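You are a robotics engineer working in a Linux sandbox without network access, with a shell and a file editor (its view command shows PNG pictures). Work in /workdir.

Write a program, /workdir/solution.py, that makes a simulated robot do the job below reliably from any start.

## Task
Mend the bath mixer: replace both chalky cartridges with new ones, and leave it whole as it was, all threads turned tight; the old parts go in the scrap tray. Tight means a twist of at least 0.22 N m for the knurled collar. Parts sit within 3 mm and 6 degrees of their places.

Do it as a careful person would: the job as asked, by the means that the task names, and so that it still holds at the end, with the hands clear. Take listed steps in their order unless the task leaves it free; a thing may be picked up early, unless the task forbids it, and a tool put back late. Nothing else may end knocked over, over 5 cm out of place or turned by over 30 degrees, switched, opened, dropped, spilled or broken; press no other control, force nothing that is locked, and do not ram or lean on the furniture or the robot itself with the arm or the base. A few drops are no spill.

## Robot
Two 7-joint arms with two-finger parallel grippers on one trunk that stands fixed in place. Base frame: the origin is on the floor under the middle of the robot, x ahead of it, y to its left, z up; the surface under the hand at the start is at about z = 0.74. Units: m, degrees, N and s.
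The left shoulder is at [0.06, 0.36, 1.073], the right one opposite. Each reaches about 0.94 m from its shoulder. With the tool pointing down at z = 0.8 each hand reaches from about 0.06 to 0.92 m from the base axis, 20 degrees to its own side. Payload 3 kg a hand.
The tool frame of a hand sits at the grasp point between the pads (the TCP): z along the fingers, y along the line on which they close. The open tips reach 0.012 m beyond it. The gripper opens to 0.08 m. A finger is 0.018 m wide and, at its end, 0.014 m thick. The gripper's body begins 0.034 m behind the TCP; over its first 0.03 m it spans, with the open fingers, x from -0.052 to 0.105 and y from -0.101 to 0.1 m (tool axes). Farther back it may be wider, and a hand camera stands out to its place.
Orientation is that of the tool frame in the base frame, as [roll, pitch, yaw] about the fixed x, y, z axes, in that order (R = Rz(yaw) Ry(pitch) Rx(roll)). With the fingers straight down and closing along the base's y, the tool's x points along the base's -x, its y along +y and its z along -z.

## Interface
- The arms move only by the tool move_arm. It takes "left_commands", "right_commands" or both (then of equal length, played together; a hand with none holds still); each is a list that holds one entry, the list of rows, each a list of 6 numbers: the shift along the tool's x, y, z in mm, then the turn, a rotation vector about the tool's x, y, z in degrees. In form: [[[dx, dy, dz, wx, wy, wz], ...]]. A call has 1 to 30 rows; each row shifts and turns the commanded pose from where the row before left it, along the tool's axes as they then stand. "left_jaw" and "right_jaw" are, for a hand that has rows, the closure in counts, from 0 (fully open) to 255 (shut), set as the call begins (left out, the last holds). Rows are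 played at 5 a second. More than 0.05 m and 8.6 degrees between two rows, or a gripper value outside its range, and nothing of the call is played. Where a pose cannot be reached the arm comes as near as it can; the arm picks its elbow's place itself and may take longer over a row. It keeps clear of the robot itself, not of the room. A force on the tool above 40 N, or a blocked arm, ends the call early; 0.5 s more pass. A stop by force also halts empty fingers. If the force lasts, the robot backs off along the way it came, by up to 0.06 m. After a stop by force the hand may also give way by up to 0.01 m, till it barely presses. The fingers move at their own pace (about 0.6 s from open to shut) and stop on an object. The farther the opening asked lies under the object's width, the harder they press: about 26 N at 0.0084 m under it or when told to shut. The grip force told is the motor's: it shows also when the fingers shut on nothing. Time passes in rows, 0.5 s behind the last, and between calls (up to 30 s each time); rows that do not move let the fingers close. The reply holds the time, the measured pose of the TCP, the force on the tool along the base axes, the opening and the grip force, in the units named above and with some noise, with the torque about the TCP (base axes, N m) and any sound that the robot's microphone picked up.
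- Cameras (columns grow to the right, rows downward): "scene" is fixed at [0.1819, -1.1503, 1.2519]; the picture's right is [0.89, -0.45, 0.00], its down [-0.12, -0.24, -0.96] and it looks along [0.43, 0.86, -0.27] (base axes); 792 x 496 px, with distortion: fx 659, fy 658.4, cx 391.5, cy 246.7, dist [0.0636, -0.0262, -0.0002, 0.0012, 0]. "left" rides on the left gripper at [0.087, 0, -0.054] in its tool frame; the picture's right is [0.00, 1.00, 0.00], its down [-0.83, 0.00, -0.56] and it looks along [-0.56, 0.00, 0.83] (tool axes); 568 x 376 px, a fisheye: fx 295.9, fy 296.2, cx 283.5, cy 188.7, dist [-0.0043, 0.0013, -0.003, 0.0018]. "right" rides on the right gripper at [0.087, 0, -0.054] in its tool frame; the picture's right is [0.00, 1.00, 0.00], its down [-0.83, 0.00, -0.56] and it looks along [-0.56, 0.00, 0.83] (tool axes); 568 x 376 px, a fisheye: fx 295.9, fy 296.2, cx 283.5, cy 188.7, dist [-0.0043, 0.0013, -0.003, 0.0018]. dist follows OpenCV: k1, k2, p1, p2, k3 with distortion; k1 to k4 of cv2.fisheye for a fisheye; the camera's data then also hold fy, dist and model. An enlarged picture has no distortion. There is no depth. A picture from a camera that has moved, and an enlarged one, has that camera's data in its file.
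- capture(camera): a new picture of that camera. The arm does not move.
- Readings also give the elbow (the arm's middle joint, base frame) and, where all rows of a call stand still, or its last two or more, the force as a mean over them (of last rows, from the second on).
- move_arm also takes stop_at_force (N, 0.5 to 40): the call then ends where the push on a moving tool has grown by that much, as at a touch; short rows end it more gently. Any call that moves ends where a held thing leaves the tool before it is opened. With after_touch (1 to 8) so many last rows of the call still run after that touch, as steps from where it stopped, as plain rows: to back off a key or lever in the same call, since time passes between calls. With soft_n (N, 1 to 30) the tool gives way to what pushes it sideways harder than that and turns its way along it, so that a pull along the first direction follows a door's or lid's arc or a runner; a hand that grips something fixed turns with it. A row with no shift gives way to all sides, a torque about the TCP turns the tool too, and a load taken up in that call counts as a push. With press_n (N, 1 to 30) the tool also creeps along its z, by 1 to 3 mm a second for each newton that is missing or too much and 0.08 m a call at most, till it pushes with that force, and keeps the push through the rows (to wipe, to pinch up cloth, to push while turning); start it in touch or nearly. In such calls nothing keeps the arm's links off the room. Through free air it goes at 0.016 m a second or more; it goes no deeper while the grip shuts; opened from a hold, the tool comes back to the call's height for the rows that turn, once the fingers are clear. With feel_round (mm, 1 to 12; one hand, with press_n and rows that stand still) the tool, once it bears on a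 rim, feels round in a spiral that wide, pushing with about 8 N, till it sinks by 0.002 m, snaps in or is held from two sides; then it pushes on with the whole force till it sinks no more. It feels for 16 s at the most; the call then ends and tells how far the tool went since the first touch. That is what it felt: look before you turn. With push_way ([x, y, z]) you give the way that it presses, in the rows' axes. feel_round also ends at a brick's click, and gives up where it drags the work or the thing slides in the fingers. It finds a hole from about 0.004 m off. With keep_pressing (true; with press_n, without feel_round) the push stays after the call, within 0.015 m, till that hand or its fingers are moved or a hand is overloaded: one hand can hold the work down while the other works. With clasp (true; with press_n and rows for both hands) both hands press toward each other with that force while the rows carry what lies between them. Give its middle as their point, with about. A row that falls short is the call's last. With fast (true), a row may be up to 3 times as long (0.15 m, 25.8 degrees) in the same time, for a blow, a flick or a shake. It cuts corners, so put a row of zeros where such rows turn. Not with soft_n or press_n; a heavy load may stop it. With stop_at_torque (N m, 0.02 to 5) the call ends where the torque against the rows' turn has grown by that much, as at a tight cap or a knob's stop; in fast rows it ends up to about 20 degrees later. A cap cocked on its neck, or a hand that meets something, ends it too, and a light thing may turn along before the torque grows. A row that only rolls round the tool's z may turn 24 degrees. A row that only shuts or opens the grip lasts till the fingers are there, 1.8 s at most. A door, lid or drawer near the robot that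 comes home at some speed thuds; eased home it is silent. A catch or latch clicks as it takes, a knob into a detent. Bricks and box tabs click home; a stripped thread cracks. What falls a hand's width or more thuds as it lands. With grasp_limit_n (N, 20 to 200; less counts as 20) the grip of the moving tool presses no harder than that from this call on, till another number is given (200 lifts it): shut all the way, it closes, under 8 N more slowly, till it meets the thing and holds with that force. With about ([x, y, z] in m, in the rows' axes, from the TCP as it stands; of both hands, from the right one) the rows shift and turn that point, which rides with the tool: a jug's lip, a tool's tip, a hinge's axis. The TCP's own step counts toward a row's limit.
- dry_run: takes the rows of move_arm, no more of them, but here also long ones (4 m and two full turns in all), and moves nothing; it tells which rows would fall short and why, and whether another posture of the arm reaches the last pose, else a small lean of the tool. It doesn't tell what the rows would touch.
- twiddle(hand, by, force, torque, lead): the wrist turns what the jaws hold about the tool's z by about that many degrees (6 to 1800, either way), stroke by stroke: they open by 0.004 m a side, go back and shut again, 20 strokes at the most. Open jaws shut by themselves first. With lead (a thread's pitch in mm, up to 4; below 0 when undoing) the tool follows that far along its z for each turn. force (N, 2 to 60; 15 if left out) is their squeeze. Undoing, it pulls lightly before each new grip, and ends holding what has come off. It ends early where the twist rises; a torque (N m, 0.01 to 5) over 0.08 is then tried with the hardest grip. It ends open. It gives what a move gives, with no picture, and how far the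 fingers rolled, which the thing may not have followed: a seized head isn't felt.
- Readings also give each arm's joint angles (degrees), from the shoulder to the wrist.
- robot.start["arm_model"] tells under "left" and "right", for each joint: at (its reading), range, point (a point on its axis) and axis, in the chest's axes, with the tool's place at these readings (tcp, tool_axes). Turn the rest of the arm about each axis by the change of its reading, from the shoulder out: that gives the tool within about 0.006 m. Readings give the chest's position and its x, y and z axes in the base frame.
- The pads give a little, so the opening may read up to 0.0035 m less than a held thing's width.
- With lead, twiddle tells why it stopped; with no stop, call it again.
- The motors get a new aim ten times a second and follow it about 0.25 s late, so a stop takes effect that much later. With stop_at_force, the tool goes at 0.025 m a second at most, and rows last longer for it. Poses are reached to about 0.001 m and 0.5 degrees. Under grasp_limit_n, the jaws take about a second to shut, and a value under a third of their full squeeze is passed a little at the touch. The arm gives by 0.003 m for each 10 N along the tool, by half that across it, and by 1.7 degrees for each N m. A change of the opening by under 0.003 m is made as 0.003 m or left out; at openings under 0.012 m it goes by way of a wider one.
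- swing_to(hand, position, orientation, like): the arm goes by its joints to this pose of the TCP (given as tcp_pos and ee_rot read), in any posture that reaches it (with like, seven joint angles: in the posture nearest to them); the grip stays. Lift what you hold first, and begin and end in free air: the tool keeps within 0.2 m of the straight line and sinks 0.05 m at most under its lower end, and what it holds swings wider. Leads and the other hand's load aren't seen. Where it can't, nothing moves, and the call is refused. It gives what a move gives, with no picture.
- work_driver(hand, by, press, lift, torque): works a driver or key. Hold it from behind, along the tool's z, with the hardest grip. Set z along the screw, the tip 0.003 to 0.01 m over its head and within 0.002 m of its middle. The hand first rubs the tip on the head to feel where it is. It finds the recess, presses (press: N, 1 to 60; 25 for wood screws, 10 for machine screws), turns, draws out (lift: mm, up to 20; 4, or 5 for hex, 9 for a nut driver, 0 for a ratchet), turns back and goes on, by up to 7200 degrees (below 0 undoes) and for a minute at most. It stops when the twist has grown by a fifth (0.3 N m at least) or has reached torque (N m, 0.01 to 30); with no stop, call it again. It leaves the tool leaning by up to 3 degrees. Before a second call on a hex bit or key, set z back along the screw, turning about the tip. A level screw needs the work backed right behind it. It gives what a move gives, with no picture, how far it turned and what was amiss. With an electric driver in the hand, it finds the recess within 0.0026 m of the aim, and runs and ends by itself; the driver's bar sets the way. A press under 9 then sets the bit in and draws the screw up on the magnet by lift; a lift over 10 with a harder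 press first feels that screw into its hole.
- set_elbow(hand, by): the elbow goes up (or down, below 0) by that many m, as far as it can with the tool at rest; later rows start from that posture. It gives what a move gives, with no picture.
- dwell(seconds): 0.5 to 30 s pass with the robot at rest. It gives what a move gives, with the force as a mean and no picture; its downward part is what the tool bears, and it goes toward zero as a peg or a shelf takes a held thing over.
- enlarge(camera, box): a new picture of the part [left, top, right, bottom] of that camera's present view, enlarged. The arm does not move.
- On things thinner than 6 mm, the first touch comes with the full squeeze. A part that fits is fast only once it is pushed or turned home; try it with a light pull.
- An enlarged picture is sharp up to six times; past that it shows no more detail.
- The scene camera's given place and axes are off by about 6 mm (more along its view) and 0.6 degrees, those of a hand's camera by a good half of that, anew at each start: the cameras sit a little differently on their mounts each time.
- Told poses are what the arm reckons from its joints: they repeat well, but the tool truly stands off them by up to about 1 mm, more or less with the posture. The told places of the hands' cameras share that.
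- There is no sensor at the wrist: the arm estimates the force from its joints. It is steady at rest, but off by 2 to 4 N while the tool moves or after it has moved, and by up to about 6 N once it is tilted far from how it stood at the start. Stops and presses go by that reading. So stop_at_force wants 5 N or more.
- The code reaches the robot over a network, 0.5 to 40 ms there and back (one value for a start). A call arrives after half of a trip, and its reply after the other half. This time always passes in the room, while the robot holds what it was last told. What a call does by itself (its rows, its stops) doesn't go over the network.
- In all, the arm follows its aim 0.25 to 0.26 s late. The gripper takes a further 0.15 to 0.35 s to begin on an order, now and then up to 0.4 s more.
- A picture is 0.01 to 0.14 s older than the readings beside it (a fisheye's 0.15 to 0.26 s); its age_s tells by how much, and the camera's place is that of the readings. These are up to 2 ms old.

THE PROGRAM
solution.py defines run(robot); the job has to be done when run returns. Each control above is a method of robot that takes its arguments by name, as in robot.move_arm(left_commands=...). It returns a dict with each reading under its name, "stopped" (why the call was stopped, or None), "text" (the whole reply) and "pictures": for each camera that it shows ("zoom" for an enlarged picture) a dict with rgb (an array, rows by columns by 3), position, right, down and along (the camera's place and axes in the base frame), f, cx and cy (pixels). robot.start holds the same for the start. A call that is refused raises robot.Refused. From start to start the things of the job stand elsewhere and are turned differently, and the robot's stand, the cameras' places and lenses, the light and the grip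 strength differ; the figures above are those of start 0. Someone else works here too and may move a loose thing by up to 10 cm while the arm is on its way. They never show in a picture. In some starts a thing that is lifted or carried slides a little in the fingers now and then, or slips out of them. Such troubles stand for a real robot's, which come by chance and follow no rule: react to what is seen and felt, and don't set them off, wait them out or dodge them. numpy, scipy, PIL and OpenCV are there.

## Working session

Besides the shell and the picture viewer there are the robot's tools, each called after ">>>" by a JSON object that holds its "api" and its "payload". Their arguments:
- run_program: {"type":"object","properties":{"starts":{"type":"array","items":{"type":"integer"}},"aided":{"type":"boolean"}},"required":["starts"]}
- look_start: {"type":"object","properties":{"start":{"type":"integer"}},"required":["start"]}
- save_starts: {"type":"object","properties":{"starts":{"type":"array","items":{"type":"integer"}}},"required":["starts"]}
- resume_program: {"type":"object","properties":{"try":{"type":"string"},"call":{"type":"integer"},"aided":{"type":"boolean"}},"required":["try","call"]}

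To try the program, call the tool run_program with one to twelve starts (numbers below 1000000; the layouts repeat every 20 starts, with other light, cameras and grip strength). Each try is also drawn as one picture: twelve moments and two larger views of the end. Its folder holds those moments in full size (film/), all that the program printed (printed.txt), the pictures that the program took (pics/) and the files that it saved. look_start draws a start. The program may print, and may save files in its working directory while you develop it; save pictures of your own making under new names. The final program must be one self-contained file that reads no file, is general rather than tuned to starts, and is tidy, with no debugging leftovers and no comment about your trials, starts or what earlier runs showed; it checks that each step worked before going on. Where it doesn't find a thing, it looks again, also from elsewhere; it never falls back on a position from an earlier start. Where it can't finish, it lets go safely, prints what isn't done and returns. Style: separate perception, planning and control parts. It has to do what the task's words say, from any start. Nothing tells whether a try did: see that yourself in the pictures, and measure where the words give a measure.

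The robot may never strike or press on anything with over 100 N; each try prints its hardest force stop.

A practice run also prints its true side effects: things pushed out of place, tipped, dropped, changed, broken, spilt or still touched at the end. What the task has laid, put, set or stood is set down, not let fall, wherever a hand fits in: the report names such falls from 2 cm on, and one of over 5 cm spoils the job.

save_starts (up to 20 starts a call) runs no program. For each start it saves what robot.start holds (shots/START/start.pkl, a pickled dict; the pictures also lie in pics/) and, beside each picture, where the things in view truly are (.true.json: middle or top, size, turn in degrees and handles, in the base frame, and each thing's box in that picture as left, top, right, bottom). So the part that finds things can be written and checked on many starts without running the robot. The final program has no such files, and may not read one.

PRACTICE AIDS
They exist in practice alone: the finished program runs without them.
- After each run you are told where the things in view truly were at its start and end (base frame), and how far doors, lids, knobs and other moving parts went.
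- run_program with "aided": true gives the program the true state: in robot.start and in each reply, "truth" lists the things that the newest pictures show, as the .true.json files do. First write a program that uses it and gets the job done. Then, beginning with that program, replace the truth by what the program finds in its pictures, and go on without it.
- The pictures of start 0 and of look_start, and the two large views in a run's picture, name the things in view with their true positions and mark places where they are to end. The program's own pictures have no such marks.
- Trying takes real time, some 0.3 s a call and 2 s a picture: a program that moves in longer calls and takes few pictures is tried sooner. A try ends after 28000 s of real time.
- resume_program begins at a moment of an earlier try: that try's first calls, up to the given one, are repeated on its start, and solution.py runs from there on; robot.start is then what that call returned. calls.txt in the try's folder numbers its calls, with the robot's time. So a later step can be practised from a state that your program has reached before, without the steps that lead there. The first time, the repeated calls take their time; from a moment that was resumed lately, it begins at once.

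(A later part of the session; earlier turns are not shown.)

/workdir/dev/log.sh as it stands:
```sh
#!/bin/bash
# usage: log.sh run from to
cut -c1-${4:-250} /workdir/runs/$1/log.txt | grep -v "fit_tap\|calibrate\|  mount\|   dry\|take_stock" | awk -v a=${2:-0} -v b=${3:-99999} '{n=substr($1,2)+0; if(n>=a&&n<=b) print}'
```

```bash
cd /workdir && dev/log.sh 026_start18 424 530 240
```

```text
[424 t813]   fit114 check_on_tap new cartridge sup 0.76 [0.6795 0.045  0.8009] tilt 0.1 yaw 60 moved [-0.2 -0.   0.2] err [-0.4  0.1  0.9] 0.7s
[424 t813] plan ['cold collar']
[427 t821]    -> right [ 0.4942 -0.2326  0.7605] yaw -60 lean 0 0.013000000000000001 0.064 None
[427 t821] pick ['cold collar']
[430 t826]    lost [] strays [array([0.8194, 0.0684])] leaflet True
[431 t826]   fit115 check cold handle sup 0.57 [ 0.4792 -0.1797  0.7402] tilt 0.0 yaw 45 moved [-1.   0.1  0.2] err [-0.8  1.3 -0.3] 0.8s
[433 t829]   fit116 check cold collar sup 0.74 [ 0.4941 -0.233   0.7407] tilt 0.2 yaw 0 moved [-0.1 -0.3  0.7] err [0.1 1.  0.2] 0.8s
[435 t834]    move_arm right {'stop_at_force': 9} p [0.4939, -0.2327, 0.7606] [-179.9, -0.3, 120.0] F [2.7, 0.3, 0.8] T [-0.01, 0.31, -0.02] w 0.0639 g 0.0  []
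[438 t838]   fit117 check_grip cold collar sup 0.71 [ 0.4934 -0.233   0.761 ] tilt 0.4 yaw -0 moved [-0.5  0.4  1.3] err [-0.5  1.   1.5] 1.0s
[439 t838] fit_on ['right', 'cold collar', 'cold tap']
[443 t846]   fit118 check_grip cold collar sup 0.72 [ 0.6797 -0.1041  0.8796] tilt 0.4 yaw 61 moved [ 0.4  0.2 -0.4] err [-0.3  0.8  1.1] 0.7s
[446 t849]   fit120 check_grip cold collar sup 0.69 [ 0.6797 -0.1039  0.8372] tilt 0.0 yaw 61 moved [-0.6 -0.3  0.3] err [-1.2  1.1  1.7] 0.7s
[458 t864] release ['right', 'cold collar', 'cold tap']
[462 t868]   fit123 check_on_tap cold collar sup 0.73 [ 0.6793 -0.1035  0.8191] tilt 0.3 yaw 61 moved [-0.2  0.1  0.2] err [-0.7  1.5  1.6] 0.8s
[462 t868] plan ['hot collar']
[465 t878]    -> left [0.5712 0.1219 0.7555] yaw -0 lean 0 0.013000000000000001 0.064 None
[465 t878] pick ['hot collar']
[468 t884]    lost [] strays [] leaflet True
[470 t887]   fit124 check hot collar sup 0.76 [0.571  0.1212 0.7602] tilt 179.7 yaw 180 moved [-0.2 -0.7  1.2] err [-0.9  0.2  0.7] 1.1s
[472 t893]    move_arm left {'stop_at_force': 9} p [0.571, 0.1213, 0.7552] [179.9, -0.1, 180.0] F [0.3, 0.0, 1.4] T [-0.09, -0.02, 0.17] w 0.0639 g 0.1  []
[475 t896]   fit125 check_grip hot collar sup 0.71 [0.5705 0.1217 0.7799] tilt 179.8 yaw 180 moved [-0.   0.3  1.1] err [-0.5  0.7  1.4] 1.2s
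[475 t896] hand_over ['left', 'hot collar', 'right']
[480 t903]    move_arm left {} p [0.4488, -0.0014, 0.8375] [-166.3, 50.7, 107.6] F [-1.8, -2.7, -2.1] T [-0.18, -0.62, 0.05] w 0.0 g 20.2 STOP ['stopped in row 17 (left hand): the held thing left the tool; the commanded pose is now the meas
[480 t903] PRINT Trying again, as the hot collar slipped out.
[480 t903] find_again ['hot collar']
[481 t904]    move_arm left {} p [0.4484, -0.0015, 1.0004] [-166.3, 50.6, 107.7] F [-1.2, -1.4, -1.7] T [-0.09, -0.6, -0.09] w 0.0 g 20.4  ['heard: thud']
[487 t917]    lost ['hot collar'] strays [] leaflet True
[491 t921]    lost ['hot collar'] strays [] leaflet True
[496 t928]   fit126 recognise hot collar sup 0.13 [0.6254 0.0771 0.7604] tilt 0.1 yaw -0 moved [-19.  -21.1   0.4] err  0.5s
[496 t928]   fit127 recognise hot collar sup 0.26 [0.6284 0.0969 0.78  ] tilt 91.1 yaw 95 moved [-15.  -10.8  -0.1] err  1.5s
[496 t928]   fit128 recognise hot collar sup 0.34 [0.6282 0.0773 0.7589] tilt 59.1 yaw 0 moved [ -7.4 -20.8   0.7] err  6.2s
[497 t928]   fit129 recognise hot collar sup 0.16 [0.6911 0.078  0.7599] tilt 0.0 yaw 0 moved [-24.1 -16.9  -0.1] err  0.4s
[497 t928]   fit130 recognise hot collar sup 0.32 [0.6924 0.0682 0.78  ] tilt 88.8 yaw 86 moved [-21.8 -17.2  -0.1] err  1.2s
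[497 t928]   fit131 recognise hot collar sup 0.26 [0.7213 0.0781 0.766 ] tilt 131.6 yaw 1 moved [ -0.6 -16.8  -0.9] err  4.5s
[498 t928]   fit132 recognise hot collar sup 0.21 [0.6661 0.2679 0.7576] tilt 0.1 yaw 0 moved [-16.4 -27.6  -0.4] err  0.2s
[498 t928]   fit133 recognise hot collar sup 0.23 [0.6809 0.2676 0.7769] tilt 178.6 yaw 180 moved [ -1.6 -28.   -0.1] err  0.4s
[498 t928]   fit134 recognise hot collar sup 0.55 [0.7062 0.2677 0.7667] tilt 132.8 yaw -0 moved [ 16.9 -27.9  -0.3] err  1.3s
[498 t928]    lost [] strays [] leaflet True
[498 t928] plan ['hot collar']
[498 t928] PRINT Trying again, as no hand finds a way to move the hot collar.
[498 t928] find_again ['hot collar']
[505 t958]   fit135 recognise hot collar sup 0.13 [0.6895 0.2777 0.7587] tilt 0.0 yaw -0 moved [-23.   12.6   0.7] err  0.6s
[505 t958]   fit136 recognise hot collar sup 0.11 [0.6916 0.2921 0.7781] tilt 89.4 yaw -95 moved [-22.   17.7   0. ] err  2.0s
[505 t958]   fit137 recognise hot collar sup 0.42 [0.7125 0.2747 0.7643] tilt 107.4 yaw 0 moved [-8.8  9.7 -1.1] err  8.1s
[506 t958]   fit138 recognise hot collar sup 0.14 [0.6844 0.2042 0.7397] tilt 0.0 yaw 0 moved [ 23.7 -22.   -0.3] err  0.6s
[506 t958]   fit139 recognise hot collar sup 0.29 [0.6825 0.2062 0.7598] tilt 93.3 yaw -0 moved [ 12.3 -19.9  -0.3] err  2.0s
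[506 t958]   fit140 recognise hot collar sup 0.23 [0.6656 0.2056 0.7557] tilt 70.6 yaw -1 moved [ 13.6 -20.6  -2.6] err  8.3s
[507 t958]   fit141 recognise hot collar sup 0.17 [ 0.6479 -0.1134  0.7599] tilt 0.1 yaw 0 moved [13.9 17.6 -0.1] err  0.3s
[507 t958]   fit142 recognise hot collar sup 0.35 [ 0.628  -0.1055  0.78  ] tilt 88.3 yaw 1 moved [ 3.5 25.5 -0.1] err  0.8s
[507 t958]   fit143 recognise hot collar sup 0.33 [ 0.6445 -0.1008  0.7539] tilt 44.0 yaw -72 moved [12.6 23.8  0.3] err  2.8s
[507 t958]    lost ['hot collar'] strays [] leaflet True
[512 t989]   fit144 recognise hot collar sup 0.17 [0.7877 0.0409 0.74  ] tilt 0.1 yaw 0 moved [-21.6 -20.7   0. ] err  0.3s
[512 t989]   fit145 recognise hot collar sup 0.28 [0.8003 0.0431 0.7607] tilt 90.3 yaw 35 moved [-16.8 -24.1   0.6] err  0.9s
[512 t989]   fit146 recognise hot collar sup 0.52 [0.8079 0.0497 0.765 ] tilt 111.8 yaw -131 moved [ 4.4 -5.3 -0.4] err  4.0s
[512 t989]    lost [] strays [] leaflet True
[512 t989] plan ['hot collar']
[512 t989] PRINT Trying again, as no hand finds a way to move the hot collar.
[512 t989] find_again ['hot collar']
[518 t1003]   fit147 recognise hot collar sup 0.13 [0.6484 0.0832 0.7596] tilt 0.1 yaw -0 moved [ 4.7 -9.6 -0.4] err  0.5s
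[518 t1003]   fit148 recognise hot collar sup 0.47 [0.6283 0.0719 0.7802] tilt 88.6 yaw -0 moved [ -5.9 -20.9   0.1] err  1.6s
[518 t1003]   fit149 recognise hot collar sup 0.15 [0.6492 0.0747 0.7472] tilt 19.9 yaw 96 moved [  5.2 -14.6  -0.1] err  6.4s
[519 t1003]   fit150 recognise hot collar sup 0.39 [0.6486 0.0775 0.74  ] tilt 0.1 yaw -0 moved [20.4 18.7  0. ] err  0.4s
[519 t1003]   fit151 recognise hot collar sup 0.41 [0.629  0.0746 0.7598] tilt 89.3 yaw 0 moved [10.3 15.9 -0.3] err  1.5s
[519 t1003]   fit152 recognise hot collar sup 0.19 [0.6551 0.0718 0.7652] tilt 116.6 yaw 44 moved [21.   6.5 -0.2] err  7.0s
[520 t1003]   fit153 recognise hot collar sup 0.15 [0.6838 0.2602 0.7402] tilt 0.0 yaw 0 moved [23.1 20.5  0.2] err  0.3s
[520 t1003]   fit154 recognise hot collar sup 0.29 [0.6617 0.2363 0.7598] tilt 88.2 yaw -1 moved [10.5 -3.5 -0.3] err  1.2s
[520 t1003]   fit155 recognise hot collar sup 0.22 [0.676  0.2527 0.7547] tilt 43.5 yaw -22 moved [21.5 10.1  1. ] err  5.7s
[521 t1003]   fit156 recognise hot collar sup 0.15 [ 0.6484 -0.1051  0.7597] tilt 0.1 yaw 0 moved [18.5  2.1 -0.3] err  0.4s
[521 t1003]   fit157 recognise hot collar sup 0.53 [ 0.6282 -0.1109  0.7801] tilt 88.7 yaw 0 moved [ 7.8 -3.7 -0. ] err  1.3s
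[521 t1003]   fit158 recognise hot collar sup 0.17 [ 0.6553 -0.0883  0.765 ] tilt 113.5 yaw -37 moved [18.3 24.1 -0.4] err  5.1s
[521 t1003]    lost [] strays [] leaflet True
[521 t1003] plan ['hot collar']
[524 t1044]    -> right [ 0.6444 -0.1223  0.7803] yaw 30 lean 34 None 0.08 None
[524 t1044] pick ['hot collar']
[527 t1051]    lost [] strays [] leaflet True
[529 t1053]   fit159 check hot collar sup 0.11 [ 0.6217 -0.1166  0.7796] tilt 88.5 yaw 12 moved [-6.7 -3.8 -0.5] err  1.5s
[529 t1053] PRINT Trying again, as the hot collar has gone.
[529 t1053] find_again ['hot collar']
```

```bash
cd /workdir && grep -n "mount\|fit_tap\|measure_tap" runs/026_start14/log.txt | head -30 | cut -c1-330; for r in runs/026_start* runs/023_start* runs/021_start*; do echo $r; grep "  mount" $r/log.txt | awk '{print}' | cut -c1-110 | tail -n +1 | awk 'NR==5||NR==6||NR==7||NR>=11' | tail -2; done
```

```text
9:[11 t8] measure_tap ['hot tap']
10:[15 t17]   fit7 fit_tap hot tap sup 0.68 [0.6862 0.1945 0.736 ] tilt 0.5 yaw -0 moved [ 0.4  1.7 -4. ] err  1.3s
12:[15 t17]    mount [ 0.0064  2.9253 -2.2785] [-0.0201  0.0211  0.0243] tap [0.6857 0.1952 0.7398] res [[0.0, -0.0, -0.1]]
13:[19 t22]   fit8 fit_tap hot tap sup 0.66 [0.6854 0.1989 0.7399] tilt 0.7 yaw -0 moved [-0.4  3.7 -0.1] err  1.3s
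15:[19 t22]    mount [ 0.0941  0.4602 -4.6421] [0.0399 0.1127 0.0833] tap [0.682  0.1958 0.7398] res [[0.1, -0.2, -0.6], [-0.0, 0.2, 0.5]]
16:[23 t26]   fit9 fit_tap hot tap sup 0.69 [0.682  0.1956 0.7399] tilt 0.5 yaw 0 moved [-0.1 -0.2 -0.1] err  1.5s
18:[23 t26]    mount [ 0.4299  1.1918 -4.514 ] [0.1771 0.1573 0.1007] tap [0.6818 0.1964 0.74  ] res [[0.4, -0.2, -0.6], [-0.0, 0.2, 0.4], [-0.2, 0.0, 0.0]]
19:[24 t26]   fit10 fit_tap hot tap sup 0.69 [0.682  0.1952 0.7404] tilt 0.4 yaw -0 moved [ 0.2 -1.2  0.4] err  1.5s
21:[28 t34]   fit12 fit_tap hot tap sup 0.71 [0.6804 0.1949 0.7408] tilt 0.3 yaw 0 moved [-1.2 -0.7  0.8] err  1.4s
23:[28 t34]    mount [ 1.0249  0.5546 -4.7598] [0.1952 0.0902 0.0514] tap [0.681  0.1964 0.74  ] res [[0.6, 0.1, -0.9], [0.1, -0.2, 0.3], [-0.1, 0.4, -0.1], [-0.3, -0.3, 0.6]]
24:[29 t34]   fit13 fit_tap hot tap sup 0.71 [0.6803 0.1958 0.7403] tilt 0.3 yaw 0 moved [-0.7 -0.6  0.3] err  1.4s
26:[33 t42]   fit15 fit_tap hot tap sup 0.73 [0.6803 0.1965 0.7404] tilt 0.4 yaw -0 moved [-0.4  0.3  0.4] err  1.4s
28:[33 t42]    mount [ 0.9008  0.4208 -4.7168] [0.1957 0.1056 0.0616] tap [0.6809 0.1963 0.74  ] res [[0.7, 0.1, -1.0], [0.2, -0.3, 0.2], [-0.1, 0.4, -0.2], [-0.3, -0.2, 0.5], [-0.1, -0.1, 0.3]]
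29:[34 t42]   fit16 fit_tap hot tap sup 0.72 [0.6804 0.1966 0.7404] tilt 0.4 yaw 0 moved [-0.5  0.3  0.4] err  1.4s
31:[38 t48]   fit18 fit_tap hot tap sup 0.61 [0.6803 0.196  0.7404] tilt 0.3 yaw 0 moved [-0.6 -0.3  0.4] err  1.7s
33:[38 t48]    mount [ 0.837   0.4281 -4.5659] [0.2246 0.1108 0.0576] tap [0.6809 0.1963 0.7399] res [[0.7, 0.1, -1.1], [0.3, -0.2, 0.1], [-0.1, 0.4, -0.3], [-0.3, -0.1, 0.4], [-0.1, -0.0, 0.2], [-0.1, -0.2, 0.4]]
34:[39 t48]   fit19 fit_tap hot tap sup 0.62 [0.6803 0.1961 0.7404] tilt 0.3 yaw 0 moved [-0.6 -0.2  0.4] err  1.4s
36:[43 t57]   fit21 fit_tap hot tap sup 0.69 [0.6804 0.1956 0.7397] tilt 0.3 yaw -0 moved [-0.3 -0.6 -0.3] err  1.3s
38:[43 t57]    mount [ 0.9085  0.5572 -4.6559] [0.2497 0.1059 0.0619] tap [0.6808 0.1962 0.74  ] res [[0.7, 0.2, -1.1], [0.3, -0.2, 0.1], [0.0, 0.5, -0.3], [-0.2, -0.1, 0.4], [-0.0, -0.0, 0.3], [0.0, -0.2, 0.4], [-0.4, -0.2, -0.1]]
39:[44 t57]   fit22 fit_tap hot tap sup 0.67 [0.6804 0.1956 0.7397] tilt 0.2 yaw -0 moved [-0.4 -0.6 -0.3] err  1.4s
41:[44 t57] measure_tap ['cold tap']
42:[48 t66]   fit24 fit_tap cold tap sup 0.71 [0.6817 0.0453 0.7395] tilt 0.4 yaw -0 moved [-4.   2.5 -0.5] err  1.3s
44:[48 t66]    mount [ 0.0162  2.4338 -1.9373] [-0.0059  0.0226  0.0262] tap [0.6854 0.0445 0.7398] res [[0.0, -0.0, -0.1]]
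45:[52 t70]   fit25 fit_tap cold tap sup 0.74 [0.685  0.0485 0.7391] tilt 0.6 yaw -0 moved [-0.4  4.  -0.9] err  1.3s
47:[52 t70]    mount [ 0.4924 -0.0115 -4.9008] [0.0829 0.0996 0.0686] tap [0.6812 0.0454 0.7399] res [[0.1, -0.1, -0.2], [0.0, 0.1, 0.2]]
48:[56 t75]   fit26 fit_tap cold tap sup 0.73 [0.6814 0.045  0.7402] tilt 0.5 yaw -0 moved [ 0.2 -0.4  0.2] err  1.4s
50:[56 t75]    mount [ 0.6881  0.4758 -4.75  ] [0.1883 0.1326 0.0811] tap [0.6811 0.0458 0.74  ] res [[0.3, -0.1, -0.3], [-0.0, 0.1, 0.0], [-0.2, -0.0, 0.2]]
51:[57 t75]   fit27 fit_tap cold tap sup 0.71 [0.6815 0.0454 0.7403] tilt 0.4 yaw -0 moved [ 0.3 -0.4  0.3] err  1.4s
53:[61 t82]   fit29 fit_tap cold tap sup 0.68 [0.6806 0.046  0.7404] tilt 0.2 yaw 0 moved [-0.3  0.2  0.4] err  1.3s
55:[61 t82]    mount [ 0.7887  0.7018 -4.5477] [0.2241 0.1649 0.0991] tap [0.6812 0.046  0.74  ] res [[0.4, -0.1, -0.4], [-0.1, 0.1, -0.1], [-0.0, -0.1, 0.1], [-0.1, 0.1, 0.3]]
runs/026_start1
[74 t105]    mount [ 1.5676  0.3431 -1.2614] [0.1852 0.1457 0.0643] tap [ 0.6802 -0.0055  0.7403] res [[0.3, -
[79 t114]    mount [ 1.4913  0.4248 -1.3826] [0.1933 0.1565 0.0471] tap [ 0.6801 -0.0055  0.7404] res [[0.3, -
runs/026_start12
[74 t108]    mount [0.7512 2.8431 2.9938] [-0.07    0.0803  0.0202] tap [ 0.6793 -0.0543  0.7406] res [[0.1, -
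[79 t117]    mount [0.7299 2.9577 2.8745] [-0.0598  0.0851  0.012 ] tap [ 0.6793 -0.0543  0.7407] res [[0.1, -
runs/026_start13
[74 t102]    mount [ 1.5698  0.3519 -0.7424] [0.0662 0.2235 0.1212] tap [ 0.6801 -0.0547  0.7404] res [[0.3, -
[79 t110]    mount [ 1.551   0.456  -0.9769] [0.0631 0.2344 0.1356] tap [ 0.68   -0.0546  0.7406] res [[0.2, -
runs/026_start14
[71 t96]    mount [ 0.7497  0.729  -4.5428] [0.2425 0.2001 0.1045] tap [0.6812 0.0461 0.74  ] res [[0.4, -0.1,
[76 t104]    mount [ 0.7803  0.8165 -4.6022] [0.2597 0.1953 0.1026] tap [0.6811 0.0461 0.7401] res [[0.4, -0.1
runs/026_start15
[84 t141]    mount [ 1.3138 -0.7236 -1.567 ] [ 0.163   0.0154 -0.0197] tap [ 0.6801 -0.1053  0.7405] res [[0.3
[89 t150]    mount [ 1.3244 -0.5849 -1.8918] [ 0.1547  0.02   -0.01  ] tap [ 0.6801 -0.1052  0.7408] res [[0.2
runs/026_start18
[73 t100]    mount [2.4203 1.3587 2.9544] [-0.0698  0.0276 -0.0077] tap [ 0.6798 -0.1039  0.7402] res [[0.1, 0
[78 t109]    mount [2.4257 1.4864 2.6709] [-0.0735  0.0327  0.0094] tap [ 0.6798 -0.1038  0.7405] res [[-0.0, 
runs/023_start1
[73 t103]    mount [ 1.6384  0.3729 -1.433 ] [0.1746 0.1705 0.0752] tap [ 0.6802 -0.0054  0.7403] res [[0.2, -
[78 t112]    mount [ 1.6329  0.414  -1.478 ] [0.1794 0.1727 0.0755] tap [ 0.6802 -0.0054  0.7403] res [[0.2, -
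runs/023_start12
[73 t104]    mount [0.7115 3.1124 2.893 ] [-0.1011  0.0712  0.0262] tap [ 0.6796 -0.0544  0.7408] res [[0.0, -
[78 t113]    mount [0.6984 3.2781 2.5239] [-0.1092  0.0754  0.0176] tap [ 0.6796 -0.0543  0.7412] res [[-0.1, 
runs/023_start13
[73 t101]    mount [ 1.7329  0.0954 -0.6218] [0.0476 0.2027 0.0974] tap [ 0.6801 -0.0546  0.7402] res [[0.1, -
[78 t110]    mount [ 1.6864  0.1594 -0.7667] [0.0464 0.2136 0.1076] tap [ 0.6801 -0.0546  0.7403] res [[0.0, -
runs/023_start14
[71 t96]    mount [ 0.7102  0.7033 -4.652 ] [0.2467 0.2457 0.1214] tap [0.6812 0.0461 0.7401] res [[0.3, -0.2,
[76 t105]    mount [ 0.7608  0.7122 -4.6287] [0.2538 0.2424 0.1234] tap [0.6812 0.0461 0.7401] res [[0.4, -0.1
runs/023_start4
[82 t124]    mount [2.4852 0.4936 0.1086] [0.109  0.0595 0.0079] tap [ 0.7306 -0.0049  0.7406] res [[0.3, -0.0
[87 t133]    mount [ 2.495   0.6131 -0.109 ] [0.1048 0.0642 0.0115] tap [ 0.7306 -0.0049  0.7408] res [[0.2, -
runs/023_start5
[73 t101]    mount [ 4.3464  1.5134 -0.4496] [0.1436 0.0411 0.0011] tap [ 0.7299 -0.105   0.7412] res [[0.4, -
[78 t110]    mount [ 4.3388  1.8232 -1.0758] [0.1317 0.0521 0.0044] tap [ 0.7298 -0.1049  0.7418] res [[0.2, -
runs/021_start0
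[73 t172]    mount [-4.6045 -3.6832  3.0481] [ 0.2045 -0.0091  0.0406] tap [ 0.7301 -0.1044  0.7402] res [[0.1
[78 t191]    mount [-4.5846 -3.5651  2.8098] [ 0.2066 -0.0066  0.0532] tap [ 0.7301 -0.1043  0.7404] res [[0.0
runs/021_start1
[38 t45]    mount [-0.8151 -0.1995  5.841 ] [-0.1721 -0.0939 -0.0321] tap [0.6798 0.1455 0.7403] res [[-0.0, 0
[43 t51]    mount [-0.848  -0.233   5.9768] [-0.1676 -0.0859 -0.0189] tap [0.6798 0.1456 0.7401] res [[-0.0, 0
runs/021_start10
[73 t213]    mount [ 0.5715 -0.8687  0.4497] [-0.0622 -0.0236 -0.034 ] tap [ 0.6798 -0.1051  0.7405] res [[0.0
[78 t240]    mount [ 0.5996 -0.7658  0.2033] [-0.0697 -0.0248 -0.0435] tap [ 0.6798 -0.105   0.7408] res [[-0.
runs/021_start11
[73 t178]    mount [-1.9549  3.3559 -0.4989] [-0.0144 -0.0287 -0.0076] tap [ 0.6806 -0.0539  0.7403] res [[0.2
[78 t191]    mount [-2.0018  3.327  -0.509 ] [-0.0161 -0.0257 -0.017 ] tap [ 0.6806 -0.0539  0.7404] res [[0.2
runs/021_start17
[73 t196]    mount [ 0.1503 -2.8528  2.266 ] [ 0.2014 -0.056  -0.0459] tap [ 0.6799 -0.055   0.7405] res [[0.3
[78 t212]    mount [ 0.1348 -2.6591  1.9515] [ 0.2075 -0.0524 -0.0521] tap [ 0.6798 -0.0549  0.7408] res [[0.2
runs/021_start2
[33 t37]    mount [-0.3368  0.4066 -0.217 ] [-0.0308 -0.0898 -0.061 ] tap [0.7795 0.0958 0.7399] res [[0.0, 0.
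[38 t44]    mount [-0.3076  0.4704 -0.3874] [-0.0532 -0.0813 -0.0575] tap [0.7795 0.0958 0.7401] res [[-0.0, 0
runs/021_start4
runs/021_start5
[33 t36]    mount [-0.5428 -1.9158  3.2777] [ 0.2747 -0.1442 -0.0942] tap [0.7307 0.0458 0.7403] res [[0.2, 0.
[38 t60]    mount [-0.5587 -1.974   3.4536] [ 0.3255 -0.1323 -0.0975] tap [0.7307 0.0459 0.74  ] res [[0.2, 0.
runs/021_start6
[73 t220]    mount [2.3288 2.4478 0.4138] [0.0329 0.1522 0.0715] tap [ 0.6804 -0.0546  0.7403] res [[0.1, -0.2
[78 t241]    mount [2.3375 2.5316 0.3112] [0.0407 0.1552 0.081 ] tap [ 0.6804 -0.0546  0.7404] res [[0.1, -0.2
runs/021_start7
[71 t138]    mount [-0.0404 -1.7233 -4.3062] [ 0.0681 -0.0745 -0.0517] tap [0.6802 0.0459 0.74  ] res [[0.1, 0
[76 t162]    mount [-0.0832 -1.6616 -4.3835] [ 0.0671 -0.0755 -0.0644] tap [0.6802 0.0459 0.7401] res [[0.0, 0
runs/021_start8
[73 t223]    mount [-2.1833  0.7214 -0.5797] [0.1263 0.0416 0.0593] tap [ 0.6802 -0.0549  0.7404] res [[0.3, -
[78 t240]    mount [-2.1937  0.8832 -0.9155] [0.1258 0.0474 0.0723] tap [ 0.6801 -0.0548  0.7407] res [[0.2, -
runs/021_start9
[73 t136]    mount [2.6131 2.0184 7.0524] [ 0.0205 -0.0047 -0.0375] tap [ 0.6792 -0.0547  0.7403] res [[0.2, 0
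[78 t151]    mount [2.635  2.0109 7.1065] [ 0.0273 -0.0096 -0.0443] tap [ 0.6792 -0.0547  0.7403] res [[0.2, 0
```

```bash
cd /workdir && dev/log.sh 026_start14 76 410 215 | grep -v "lost \[\]"
```

```text
[77 t104]   fit40 check_on_tap cold handle sup 0.63 [0.6811 0.0457 0.846 ] tilt 0.5 yaw -0 moved [ 0.1 -0.3 -0.1] err [ 1.2  0.8 -0.5] 0.9s
[77 t104] plan ['cold handle']
[78 t104]    -> left [0.6812 0.0458 0.866 ] yaw 45 lean 0 0.02 0.055 None
[78 t104] pick ['cold handle']
[81 t113]   fit42 check_on_tap cold handle sup 0.66 [0.6812 0.0464 0.8458] tilt 0.4 yaw -0 moved [ 0.1  0.1 -0.1] err [ 1.1  1.3 -0.7] 1.0s
[83 t120]    move_arm left {'stop_at_force': 9} p [0.6807, 0.0463, 0.8651] [-179.9, -0.2, -135.5] F [-1.2, 0.1, 2.6] T [0.0, -0.15, -0.03] w 0.0561 g 0.0  []
[88 t126]   fit43 check_grip cold handle sup 0.63 [0.6813 0.046  0.877 ] tilt 2.1 yaw -0 moved [-0.4 -0.3  1.3] err [0.6 1.5 0.5] 0.6s
[91 t132] DROP cold handle [0.47   0.1102 0.7781]
[93 t135] PRINT Trying again, as the cold handle slipped out.
[93 t135] find_again ['cold handle']
[99 t141]   fit44 recognise cold handle sup 0.50 [0.4911 0.1005 0.7396] tilt 0.3 yaw 22 moved [  3.5 -16.4  -0.4] err [ 2.  -0.4 -0.9] 0.9s
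[99 t141]   fit45 recognise cold handle sup 0.31 [0.4938 0.1001 0.7748] tilt 179.0 yaw -158 moved [  6.1 -16.8   1.8] err [ 5.  -0.9  1.3] 2.7s
[100 t141]   fit46 recognise cold handle sup 0.50 [0.4909 0.1005 0.7393] tilt 0.3 yaw 22 moved [13.3  8.  -0.7] err [ 1.9 -0.4 -1.2] 0.9s
[100 t141]   fit47 recognise cold handle sup 0.29 [0.4936 0.1001 0.7742] tilt 178.6 yaw -158 moved [16.   7.6  1.2] err [ 5.  -1.   0.7] 2.7s
[101 t141]   fit48 recognise cold handle sup 0.50 [0.491  0.1004 0.7392] tilt 0.3 yaw 22 moved [-12.2  -0.2  -0.8] err [ 1.9 -0.5 -1.3] 0.9s
[101 t141]   fit49 recognise cold handle sup 0.31 [0.4878 0.1037 0.7714] tilt 154.3 yaw 107 moved [-9.   0.2 -2.2] err [ 5.3 -0.3 -0.5] 2.7s
[101 t141] plan ['hot handle']
[102 t141]    -> left [0.6806 0.1959 0.8656] yaw 45 lean 0 0.02 0.055 None
[102 t141] pick ['hot handle']
[105 t158]   fit51 check_on_tap hot handle sup 0.63 [0.6807 0.1964 0.8458] tilt 0.4 yaw -0 moved [0.  0.  0.1] err [ 0.6  1.4 -0.7] 1.1s
[107 t164]    move_arm left {'stop_at_force': 9} p [0.6811, 0.196, 0.8659] [-179.9, 0.0, -135.0] F [0.3, -1.4, 1.2] T [0.21, 0.11, -0.16] w 0.0561 g 0.0  []
[110 t168]   fit52 check_grip hot handle sup 0.65 [0.6812 0.1955 0.8765] tilt 0.8 yaw 0 moved [-0.1 -0.2  0.7] err [0.4 0.6 0. ] 0.6s
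[114 t174]   fit53 check_grip hot handle sup 0.56 [0.4809 0.282  0.7781] tilt 3.2 yaw -45 moved [0.7 1.7 0.4] err [0.5 1.1 0.6] 0.6s
[115 t174] stand ['left', 'hot handle']
[121 t181]   fit54 check_grip hot handle sup 0.52 [0.4804 0.2799 0.7404] tilt 0.4 yaw -42 moved [ 0.2  1.3 -0.3] err [ 0.3  1.  -0.1] 0.6s
[121 t181]   fit55 check_grip hot handle sup 0.69 [0.4803 0.28   0.7404] tilt 0.2 yaw -46 moved [ 0.   1.4 -0.2] err [ 0.2  1.  -0.1] 1.4s
[121 t181] release ['left', 'hot handle']
[125 t187]   fit56 check hot handle sup 0.60 [0.4818 0.2812 0.7398] tilt 0.4 yaw -46 moved [ 1.6  1.1 -0.2] err [ 1.7  1.2 -0.7] 0.8s
[125 t187] plan ['hot collar']
[126 t187]    -> left [0.6806 0.1964 0.8319] yaw -60 lean 0 0.013000000000000001 0.064 None
[126 t187] pick ['hot collar']
[130 t195]   fit58 check_on_tap hot collar sup 0.71 [0.6803 0.1967 0.812 ] tilt 0.4 yaw -0 moved [-0.1  0.3  0.3] err [0.4 1.7 0.5] 0.9s
[132 t202]    move_arm left {'stop_at_force': 9} p [0.6807, 0.1957, 0.8332] [-179.8, 0.2, 120.4] F [1.0, 0.0, 2.3] T [0.02, 0.15, -0.09] w 0.0643 g 0.0  []
[135 t241]    twiddle left {'by': -360, 'force': 40, 'lead': -2.0, 'torque': 1.5} p [0.6809, 0.1966, 0.8334] [-179.7, 0.2, 120.0] F [-0.4, -1.5, 0.0] T [0.14, 0.15, -0.14] w 0.0605 g 0.0  ['fingers rolled: -360.0', 
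[135 t241] regrip ['left', 'hot tap']
[137 t242]   fit60 check_on_tap hot collar sup 0.72 [0.6808 0.1967 0.8143] tilt 0.1 yaw -0 moved [-0.2  0.5  2.2] err [0.9 1.7 0.8] 0.6s
[140 t284]    twiddle left {'by': -360, 'force': 40, 'lead': -2.0, 'torque': 1.5} p [0.6803, 0.1962, 0.8365] [-179.5, 0.2, 120.7] F [0.2, -0.2, 0.8] T [-0.03, -0.07, -0.21] w 0.0605 g 0.0  ['fingers rolled: -360.0',
[140 t284] regrip ['left', 'hot tap']
[142 t286]   fit62 check_on_tap hot collar sup 0.73 [0.6808 0.1966 0.8164] tilt 0.1 yaw -0 moved [-0.2  0.4  2. ] err [0.8 1.6 0.9] 0.6s
[149 t331]    twiddle left {'by': -360, 'force': 40, 'lead': -2.0, 'torque': 1.5} p [0.6804, 0.1961, 0.8389] [-178.7, 0.3, 121.0] F [-1.0, 0.7, 0.7] T [-0.05, -0.21, -0.27] w 0.0605 g 0.1  ['fingers rolled: -360.0',
[149 t331] regrip ['left', 'hot tap']
[151 t332]   fit64 check_on_tap hot collar sup 0.75 [0.6808 0.1964 0.8185] tilt 0.1 yaw -0 moved [-0.2  0.4  2. ] err [0.8 1.5 1. ] 0.6s
[155 t362]    twiddle left {'by': -360, 'force': 40, 'lead': -2.0, 'torque': 1.5} p [0.6806, 0.1966, 0.8453] [179.0, -0.5, -69.0] F [0.4, -1.1, -1.6] T [0.17, 0.12, -0.09] w 0.0395 g 29.7 STOP ['fingers rolled: -350
[158 t366]   fit65 check_grip hot collar sup 0.66 [0.6797 0.1966 0.876 ] tilt 2.0 yaw -59 moved [-0.3  0.4 -0.7] err [-0.   0.7  0.5] 1.0s
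[163 t374]   fit66 check_grip hot collar sup 0.67 [0.4609 0.4009 0.7783] tilt 0.1 yaw -105 moved [0.2 0.9 0.1] err [-0.2  0.9  0.8] 1.0s
[164 t374] stand ['left', 'hot collar']
[169 t380]   fit67 check_grip hot collar sup 0.69 [0.4597 0.3994 0.7407] tilt 0.1 yaw -105 moved [-0.5  0.7 -0.2] err [-0.3  0.4  0.2] 1.2s
[169 t380] release ['left', 'hot collar']
[173 t385]   fit68 check hot collar sup 0.72 [0.4609 0.3977 0.7397] tilt 0.2 yaw -105 moved [ 1.3 -1.6 -0.3] err [-0.1  0.8 -0.8] 0.9s
[173 t385] plan ['cold collar']
[174 t385]    -> left [0.6811 0.0463 0.832 ] yaw -60 lean 0 0.013000000000000001 0.064 None
[174 t385] pick ['cold collar']
[178 t396]   fit70 check_on_tap cold collar sup 0.74 [0.6808 0.0465 0.8123] tilt 0.5 yaw -0 moved [-0.2  0.4  0.4] err [0.9 1.4 0.8] 0.8s
[180 t402]    move_arm left {'stop_at_force': 9} p [0.6818, 0.0461, 0.8337] [179.8, -0.1, 120.2] F [-0.8, -1.1, 1.6] T [0.0, 0.0, -0.17] w 0.0634 g 0.0  []
[184 t442]    twiddle left {'by': -360, 'force': 40, 'lead': -2.0, 'torque': 1.5} p [0.6802, 0.0461, 0.8345] [-179.5, -0.2, 120.3] F [1.0, 0.4, 3.6] T [-0.14, 0.17, 0.02] w 0.0605 g 0.0  ['fingers rolled: -360.0', '
[184 t442] regrip ['left', 'cold tap']
[186 t443]   fit72 check_on_tap cold collar sup 0.76 [0.6809 0.0466 0.8145] tilt 0.1 yaw -0 moved [-0.3  0.5  2.1] err [1.  1.6 1. ] 0.7s
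[193 t489]    twiddle left {'by': -360, 'force': 40, 'lead': -2.0, 'torque': 1.5} p [0.6806, 0.0458, 0.8366] [-178.9, -0.4, 120.6] F [0.1, -0.8, 2.7] T [-0.1, 0.0, -0.06] w 0.0605 g 0.0  ['fingers rolled: -360.0', '
[193 t489] regrip ['left', 'cold tap']
[195 t491]   fit74 check_on_tap cold collar sup 0.75 [0.6811 0.0465 0.8166] tilt 0.1 yaw -0 moved [-0.3  0.5  2.1] err [1.1 1.5 1.1] 0.6s
[198 t533]    twiddle left {'by': -360, 'force': 40, 'lead': -2.0, 'torque': 1.5} p [0.6805, 0.0461, 0.839] [-178.1, -0.4, 120.6] F [-0.3, -1.5, 0.6] T [0.04, -0.03, -0.1] w 0.0605 g 0.1  ['fingers rolled: -360.0', 
[198 t533] regrip ['left', 'cold tap']
[200 t534]   fit76 check_on_tap cold collar sup 0.76 [0.6811 0.0466 0.8185] tilt 0.0 yaw -0 moved [-0.2  0.5  1.9] err [1.1 1.6 1. ] 0.6s
[209 t583]    twiddle left {'by': -360, 'force': 40, 'lead': -2.0, 'torque': 1.5} p [0.6801, 0.0469, 0.8405] [-178.4, -0.8, 120.0] F [0.6, -1.0, 1.4] T [0.1, 0.01, -0.19] w 0.0605 g 0.0  ['fingers rolled: -360.0', '
[209 t583] regrip ['left', 'cold tap']
[211 t585]   fit78 check_on_tap cold collar sup 0.73 [0.6811 0.0464 0.8184] tilt 0.2 yaw -0 moved [-0.2  0.3 -0. ] err [1.1 1.4 0.9] 0.6s
[220 t597]   fit79 check_grip cold collar sup 0.67 [0.6814 0.0487 0.8771] tilt 0.2 yaw 0 moved [0.6 1.7 0.7] err [0.4 1.7 0.6] 1.0s
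[223 t600] DROP cold collar [0.6396 0.0504 0.8772]
[224 t601]    move_arm left {'left_jaw': 110} p [0.6257, 0.0495, 0.8716] [-178.5, -0.6, 132.0] F [-0.7, -1.1, 2.2] T [0.11, 0.01, -0.09] w 0.0456 g 0.1  ['heard: thud']
[225 t603] PRINT Trying again, as the cold collar slipped out.
[225 t603] find_again ['cold collar']
[231 t608]   fit80 recognise cold collar sup 0.14 [0.6477 0.0144 0.74  ] tilt 0.0 yaw 0 moved [23.1 -5.8  0. ] err  0.4s
[231 t608]   fit81 recognise cold collar sup 0.17 [0.6481 0.0163 0.7604] tilt 91.6 yaw 0 moved [14.1 -3.9  0.3] err  1.9s
[231 t608]   fit82 recognise cold collar sup 0.25 [0.6302 0.0247 0.7666] tilt 108.7 yaw -0 moved [-3.2  4.5  1.2] err  9.1s
[232 t608]   fit83 recognise cold collar sup 0.64 [0.5178 0.0498 0.7386] tilt 0.3 yaw 0 moved [ 0.7  0.6 -1.4] err [ 0.9 -0.2 -1.9] 0.7s
[232 t608] plan ['old cold cartridge']
[233 t608]    -> left [0.6813 0.046  0.8429] yaw 0 lean 0 0.0425 0.042 None
[233 t608] pick ['old cold cartridge']
[236 t624]   fit85 check_on_tap old cold cartridge sup 0.72 [0.6809 0.0462 0.8008] tilt 0.5 yaw -0 moved [ 0.1 -0.1  0.3] err [0.6 1.3 0.8] 0.8s
[238 t630]    move_arm left {'stop_at_force': 9} p [0.6809, 0.047, 0.8428] [-180.0, 0.2, -179.9] F [0.9, -1.7, 3.0] T [0.11, -0.04, -0.16] w 0.0416 g 0.0  []
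[243 t636]   fit86 check_grip old cold cartridge sup 0.68 [0.682  0.046  0.8381] tilt 1.8 yaw 0 moved [ 0.7  0.4 -2. ] err [1.  1.1 0.1] 0.7s
[244 t636] DROP old cold cartridge [0.682  0.046  0.8381]
[246 t640] PRINT Trying again, as the old cold cartridge slipped out.
[246 t640] find_again ['old cold cartridge']
[254 t648]   fit88 check_on_tap old cold cartridge sup 0.10 [0.6813 0.0463 0.804 ] tilt 0.4 yaw -0 moved [ 0.  -0.  -5.4] err  0.7s
[254 t648]   fit89 check_on_tap old cold cartridge sup 0.30 [0.6816 0.0441 0.8028] tilt 15.6 yaw -1 moved [-5.9 -8.5 -7.8] err  1.7s
[258 t655]   fit91 check_on_tap old cold cartridge sup 0.11 [0.6812 0.0461 0.8048] tilt 0.1 yaw -0 moved [ 0.1  0.  -4.8] err  0.7s
[258 t655]   fit92 check_on_tap old cold cartridge sup 0.33 [0.6795 0.0457 0.8044] tilt 16.3 yaw -0 moved [-10.5  -0.3  -6.4] err  1.9s
[263 t661]   fit93 recognise old cold cartridge sup 0.13 [0.6771 0.3838 0.7399] tilt 0.0 yaw -0 moved [20.4 22.7 -0.1] err  0.3s
[263 t661]   fit94 recognise old cold cartridge sup 0.26 [0.6714 0.3234 0.7597] tilt 103.5 yaw -96 moved [18.  -6.8  0. ] err  1.8s
[263 t661]   fit95 recognise old cold cartridge sup 0.28 [0.68   0.3278 0.7879] tilt 138.7 yaw -72 moved [ 16.4 -11.8   0.5] err  3.5s
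[263 t661]    lost ['old cold cartridge'] strays [] leaflet True
[268 t674]   fit96 recognise spares block sup 0.93 [0.6904 0.3913 0.74  ] tilt 0.3 yaw 90 moved [-0.5  2.9 -0. ] err [ 0.3  1.3 -0. ] 1.0s
[269 t674]   fit97 recognise old cold cartridge sup 0.18 [0.6805 0.3609 0.7406] tilt 0.2 yaw 0 moved [ 23.3 -11.8   0.6] err  0.5s
[269 t674]   fit98 recognise old cold cartridge sup 0.30 [0.6395 0.3695 0.7492] tilt 78.2 yaw 0 moved [13.9 -3.2 -0.4] err  3.7s
[269 t674]   fit99 recognise old cold cartridge sup 0.20 [0.6737 0.3582 0.7999] tilt 157.8 yaw -84 moved [15.3 -2.1 -0.1] err  7.4s
[269 t674]    lost ['old cold cartridge'] strays [] leaflet True
[275 t692]   fit100 recognise old cold cartridge sup 0.06 [0.6511 0.2499 0.7403] tilt 0.0 yaw 0 moved [-18.3 -23.3   0.3] err  0.4s
[275 t692]   fit101 recognise old cold cartridge sup 0.13 [0.6338 0.2587 0.7596] tilt 105.8 yaw 168 moved [ -5.2 -21.   -0.1] err  2.9s
[275 t692]   fit102 recognise old cold cartridge sup 0.18 [0.6484 0.2653 0.8005] tilt 154.3 yaw 95 moved [-19.6 -20.3   0.4] err  5.7s
[275 t692]    lost ['old cold cartridge'] strays [] leaflet True
[281 t708]   fit103 recognise old cold cartridge sup 0.09 [0.7054 0.2417 0.7397] tilt 0.2 yaw 0 moved [ 20.1 -21.3  -0.3] err  0.3s
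[281 t708]   fit104 recognise old cold cartridge sup 0.21 [0.668  0.2408 0.7539] tilt 90.9 yaw -180 moved [ 14.6 -22.2   0.4] err  3.3s
[281 t708]   fit105 recognise old cold cartridge sup 0.15 [0.6766 0.2392 0.7496] tilt 44.4 yaw 23 moved [ 11.9 -14.6   2.9] err  6.4s
[281 t708]    lost ['old cold cartridge'] strays [] leaflet True
[287 t728]   fit106 recognise spares block sup 0.94 [0.6901 0.3914 0.7407] tilt 0.2 yaw 90 moved [-1.1 -1.3  0.7] err [0.1 1.4 0.7] 0.9s
[288 t728]   fit107 recognise new cartridge sup 0.75 [0.5692 0.3709 0.7401] tilt 0.2 yaw 0 moved [5.1 2.4 0.1] err [0.2 1.  0.1] 0.4s
[288 t728]    lost ['old cold cartridge'] strays [] leaflet True
[294 t738]   fit108 recognise old cold cartridge sup 0.09 [0.6775 0.2401 0.7393] tilt 0.3 yaw -0 moved [ -9.2 -18.4  -0.7] err  0.4s
[294 t738]   fit109 recognise old cold cartridge sup 0.13 [0.6765 0.2237 0.7601] tilt 101.3 yaw -84 moved [-13.5  -4.    0.4] err  3.3s
[294 t738]   fit110 recognise old cold cartridge sup 0.25 [0.6608 0.2502 0.8017] tilt 154.5 yaw 145 moved [-15.9 -15.7   1.6] err  6.4s
[295 t738]   fit111 recognise old cold cartridge sup 0.10 [0.9067 0.3872 0.7404] tilt 0.1 yaw -0 moved [  8.8 -10.1   0.4] err  0.3s
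[295 t738]   fit112 recognise old cold cartridge sup 0.22 [0.8851 0.3588 0.7602] tilt 105.3 yaw -120 moved [  2.8 -11.6   0.4] err  1.6s
[295 t738]   fit113 recognise old cold cartridge sup 0.26 [0.9061 0.3762 0.788 ] tilt 137.9 yaw -132 moved [23.4 -4.3  0.6] err  3.2s
[295 t738]    lost ['old cold cartridge'] strays [] leaflet True
[300 t763]    lost ['old cold cartridge'] strays [] leaflet True
[306 t771]   fit114 recognise scrap tray sup 0.48 [ 0.6276 -0.1625  0.7395] tilt 0.2 yaw 62 moved [  5.2 -24.3  -0.5] err  0.8s
[307 t771]   fit115 recognise old cold cartridge sup 0.09 [0.6569 0.0339 0.7596] tilt 0.1 yaw 0 moved [22.1 -5.4 -0.4] err  0.6s
[307 t771]   fit116 recognise old cold cartridge sup 0.10 [0.6756 0.0439 0.7799] tilt 104.8 yaw 48 moved [ 20.1 -18.5   0.2] err  4.1s
[307 t771]   fit117 recognise old cold cartridge sup 0.32 [0.6817 0.0439 0.7671] tilt 115.0 yaw 34 moved [ 22.9 -12.8  -0.2] err  7.0s
[308 t771]   fit118 recognise old cold cartridge sup 0.13 [0.6562 0.1509 0.7598] tilt 0.1 yaw 0 moved [ 23.3 -22.4  -0.2] err  0.4s
[308 t771]   fit119 recognise old cold cartridge sup 0.20 [0.6777 0.163  0.769 ] tilt 83.5 yaw 179 moved [ 13.3 -10.2  -0.6] err  3.2s
[308 t771]   fit120 recognise old cold cartridge sup 0.25 [0.6444 0.1341 0.7483] tilt 69.9 yaw 70 moved [ 20.7 -11.2  -0.4] err  5.6s
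[309 t771]   fit121 recognise old cold cartridge sup 0.10 [ 0.6674 -0.1375  0.7439] tilt 0.3 yaw -0 moved [22.1 14.8 -0.1] err  0.5s
[309 t771]   fit122 recognise old cold cartridge sup 0.17 [ 0.6935 -0.1551  0.7636] tilt 103.8 yaw -25 moved [19.9  9.8 -0.1] err  3.5s
[309 t771]   fit123 recognise old cold cartridge sup 0.17 [ 0.6934 -0.1544  0.7663] tilt 109.8 yaw -23 moved [21.   9.9 -1. ] err  6.5s
[310 t771]   fit124 recognise old cold cartridge sup 0.21 [ 0.7773 -0.121   0.7399] tilt 0.1 yaw -0 moved [-12.7  10.4  -0.1] err  0.5s
[310 t771]   fit125 recognise old cold cartridge sup 0.65 [ 0.7782 -0.1155  0.7507] tilt 80.9 yaw -49 moved [ 9.3 -7.6  1.1] err [2.6 1.4 0.7] 3.2s
[310 t771] plan ['old cold cartridge']
[314 t814]    -> right [ 0.7858 -0.1245  0.7555] yaw -50 lean 0 0.012 0.043 None
[314 t814] pick ['old cold cartridge']
[320 t825]   fit126 check old cold cartridge sup 0.59 [ 0.7785 -0.1174  0.746 ] tilt 81.3 yaw -49 moved [ 0.3 -1.9 -3.5] err [ 2.9 -0.6 -4.1] 0.9s
[322 t831]    move_arm right {'stop_at_force': 9} p [0.7864, -0.1269, 0.7554] [179.8, -0.3, 130.2] F [0.3, -1.3, -1.7] T [0.19, 0.08, 0.08] w 0.043 g 0.1  []
[325 t834]   fit127 check_grip old cold cartridge sup 0.46 [ 0.7831 -0.119   0.766 ] tilt 83.1 yaw -47 moved [ 4.4 -1.3 -3.8] err [ 5.5 -2.4 -4.1] 0.7s
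[325 t834]   fit128 check_grip old cold cartridge sup 0.25 [ 0.7888 -0.1296  0.7778] tilt 111.3 yaw 131 moved [ 11.  -12.9   1. ] err  1.1s
[330 t842]   fit129 check_grip old cold cartridge sup 0.62 [ 0.6278 -0.1996  0.7918] tilt 81.4 yaw 40 moved [-0.9  1.8 -0.1] err [ 2.8  5.  -4.4] 0.6s
[332 t842]   fit130 check scrap tray sup 0.51 [ 0.626  -0.1717  0.7397] tilt 0.4 yaw 62 moved [-3.  -2.4 -0.3] err [5.  1.2 0.2] 0.5s
[332 t842] stand ['right', 'old cold cartridge', 'scrap tray']
[341 t852]   fit131 check_grip old cold cartridge sup 0.75 [ 0.6261 -0.1987  0.7493] tilt 81.0 yaw 42 moved [-2.4  1.1  0.5] err [ 2.2  4.8 -3.7] 0.5s
[351 t863]   fit132 check_grip old cold cartridge sup 0.78 [ 0.6269 -0.1999  0.7499] tilt 81.2 yaw 43 moved [-2.3  1.2  0.7] err [ 1.   3.6 -3.2] 0.5s
[360 t872]   fit133 check_grip old cold cartridge sup 0.77 [ 0.6275 -0.2004  0.7502] tilt 81.4 yaw 42 moved [-2.6  0.6  0.6] err [-0.2  2.9 -3.1] 0.5s
[361 t874] PRINT Trying again, as the old cold cartridge does not come to stand.
[362 t874]   fit134 check_grip old cold cartridge sup 0.64 [ 0.6292 -0.1985  0.7641] tilt 81.2 yaw 42 moved [ 0.7  3.5 -0.9] err [ 1.5  3.8 -3.9] 0.6s
[367 t879]   fit135 check_grip old cold cartridge sup 0.57 [ 0.6066 -0.1562  0.7914] tilt 81.1 yaw 12 moved [-0.   2.3 -0.4] err [ 4.7  2.4 -4.7] 0.7s
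[369 t879]   fit136 check scrap tray sup 0.54 [ 0.6297 -0.1663  0.7402] tilt 0.1 yaw 62 moved [3.7 5.4 0.2] err [6.7 4.7 0.7] 0.5s
[369 t879] stand ['right', 'old cold cartridge', 'scrap tray']
[378 t890]   fit137 check_grip old cold cartridge sup 0.61 [ 0.6055 -0.156   0.7498] tilt 81.4 yaw 14 moved [-2.6  2.3  0.8] err [ 2.6  2.5 -3.4] 0.5s
[387 t899]   fit138 check_grip old cold cartridge sup 0.66 [ 0.6058 -0.1566  0.7508] tilt 81.6 yaw 11 moved [-2.1  2.1  0.8] err [ 1.   1.9 -2.5] 0.5s
[387 t899] release ['right', 'old cold cartridge', 'scrap tray']
[391 t904]   fit139 check old cold cartridge sup 0.67 [ 0.6068 -0.1549  0.7511] tilt 81.0 yaw 11 moved [ 0.9  1.7 -2.6] err [ 1.7  1.6 -2.9] 0.9s
[391 t904] plan ['old hot cartridge']
[394 t910]    -> left [0.681 0.196 0.843] yaw 0 lean 0 0.0425 0.042 None
[394 t910] pick ['old hot cartridge']
[397 t918]   fit141 check_on_tap old hot cartridge sup 0.73 [0.6805 0.1963 0.8006] tilt 0.6 yaw -0 moved [ 0.1 -0.1  0.3] err [0.2 1.4 0.6] 0.7s
[399 t924]    move_arm left {'stop_at_force': 9} p [0.68, 0.1965, 0.8429] [-179.6, -0.1, 180.0] F [-1.1, -2.0, 1.7] T [0.23, -0.23, -0.17] w 0.0416 g 0.1  []
[402 t928]   fit142 check_grip old hot cartridge sup 0.67 [0.6809 0.1967 0.8369] tilt 0.8 yaw -0 moved [ 0.1  0.4 -0.2] err [0.6 1.1 0.9] 0.6s
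[405 t933] DROP old hot cartridge [ 0.5993 -0.0351  0.7825]
[407 t936] PRINT Trying again, as the old hot cartridge slipped out.
[407 t936] find_again ['old hot cartridge']
```

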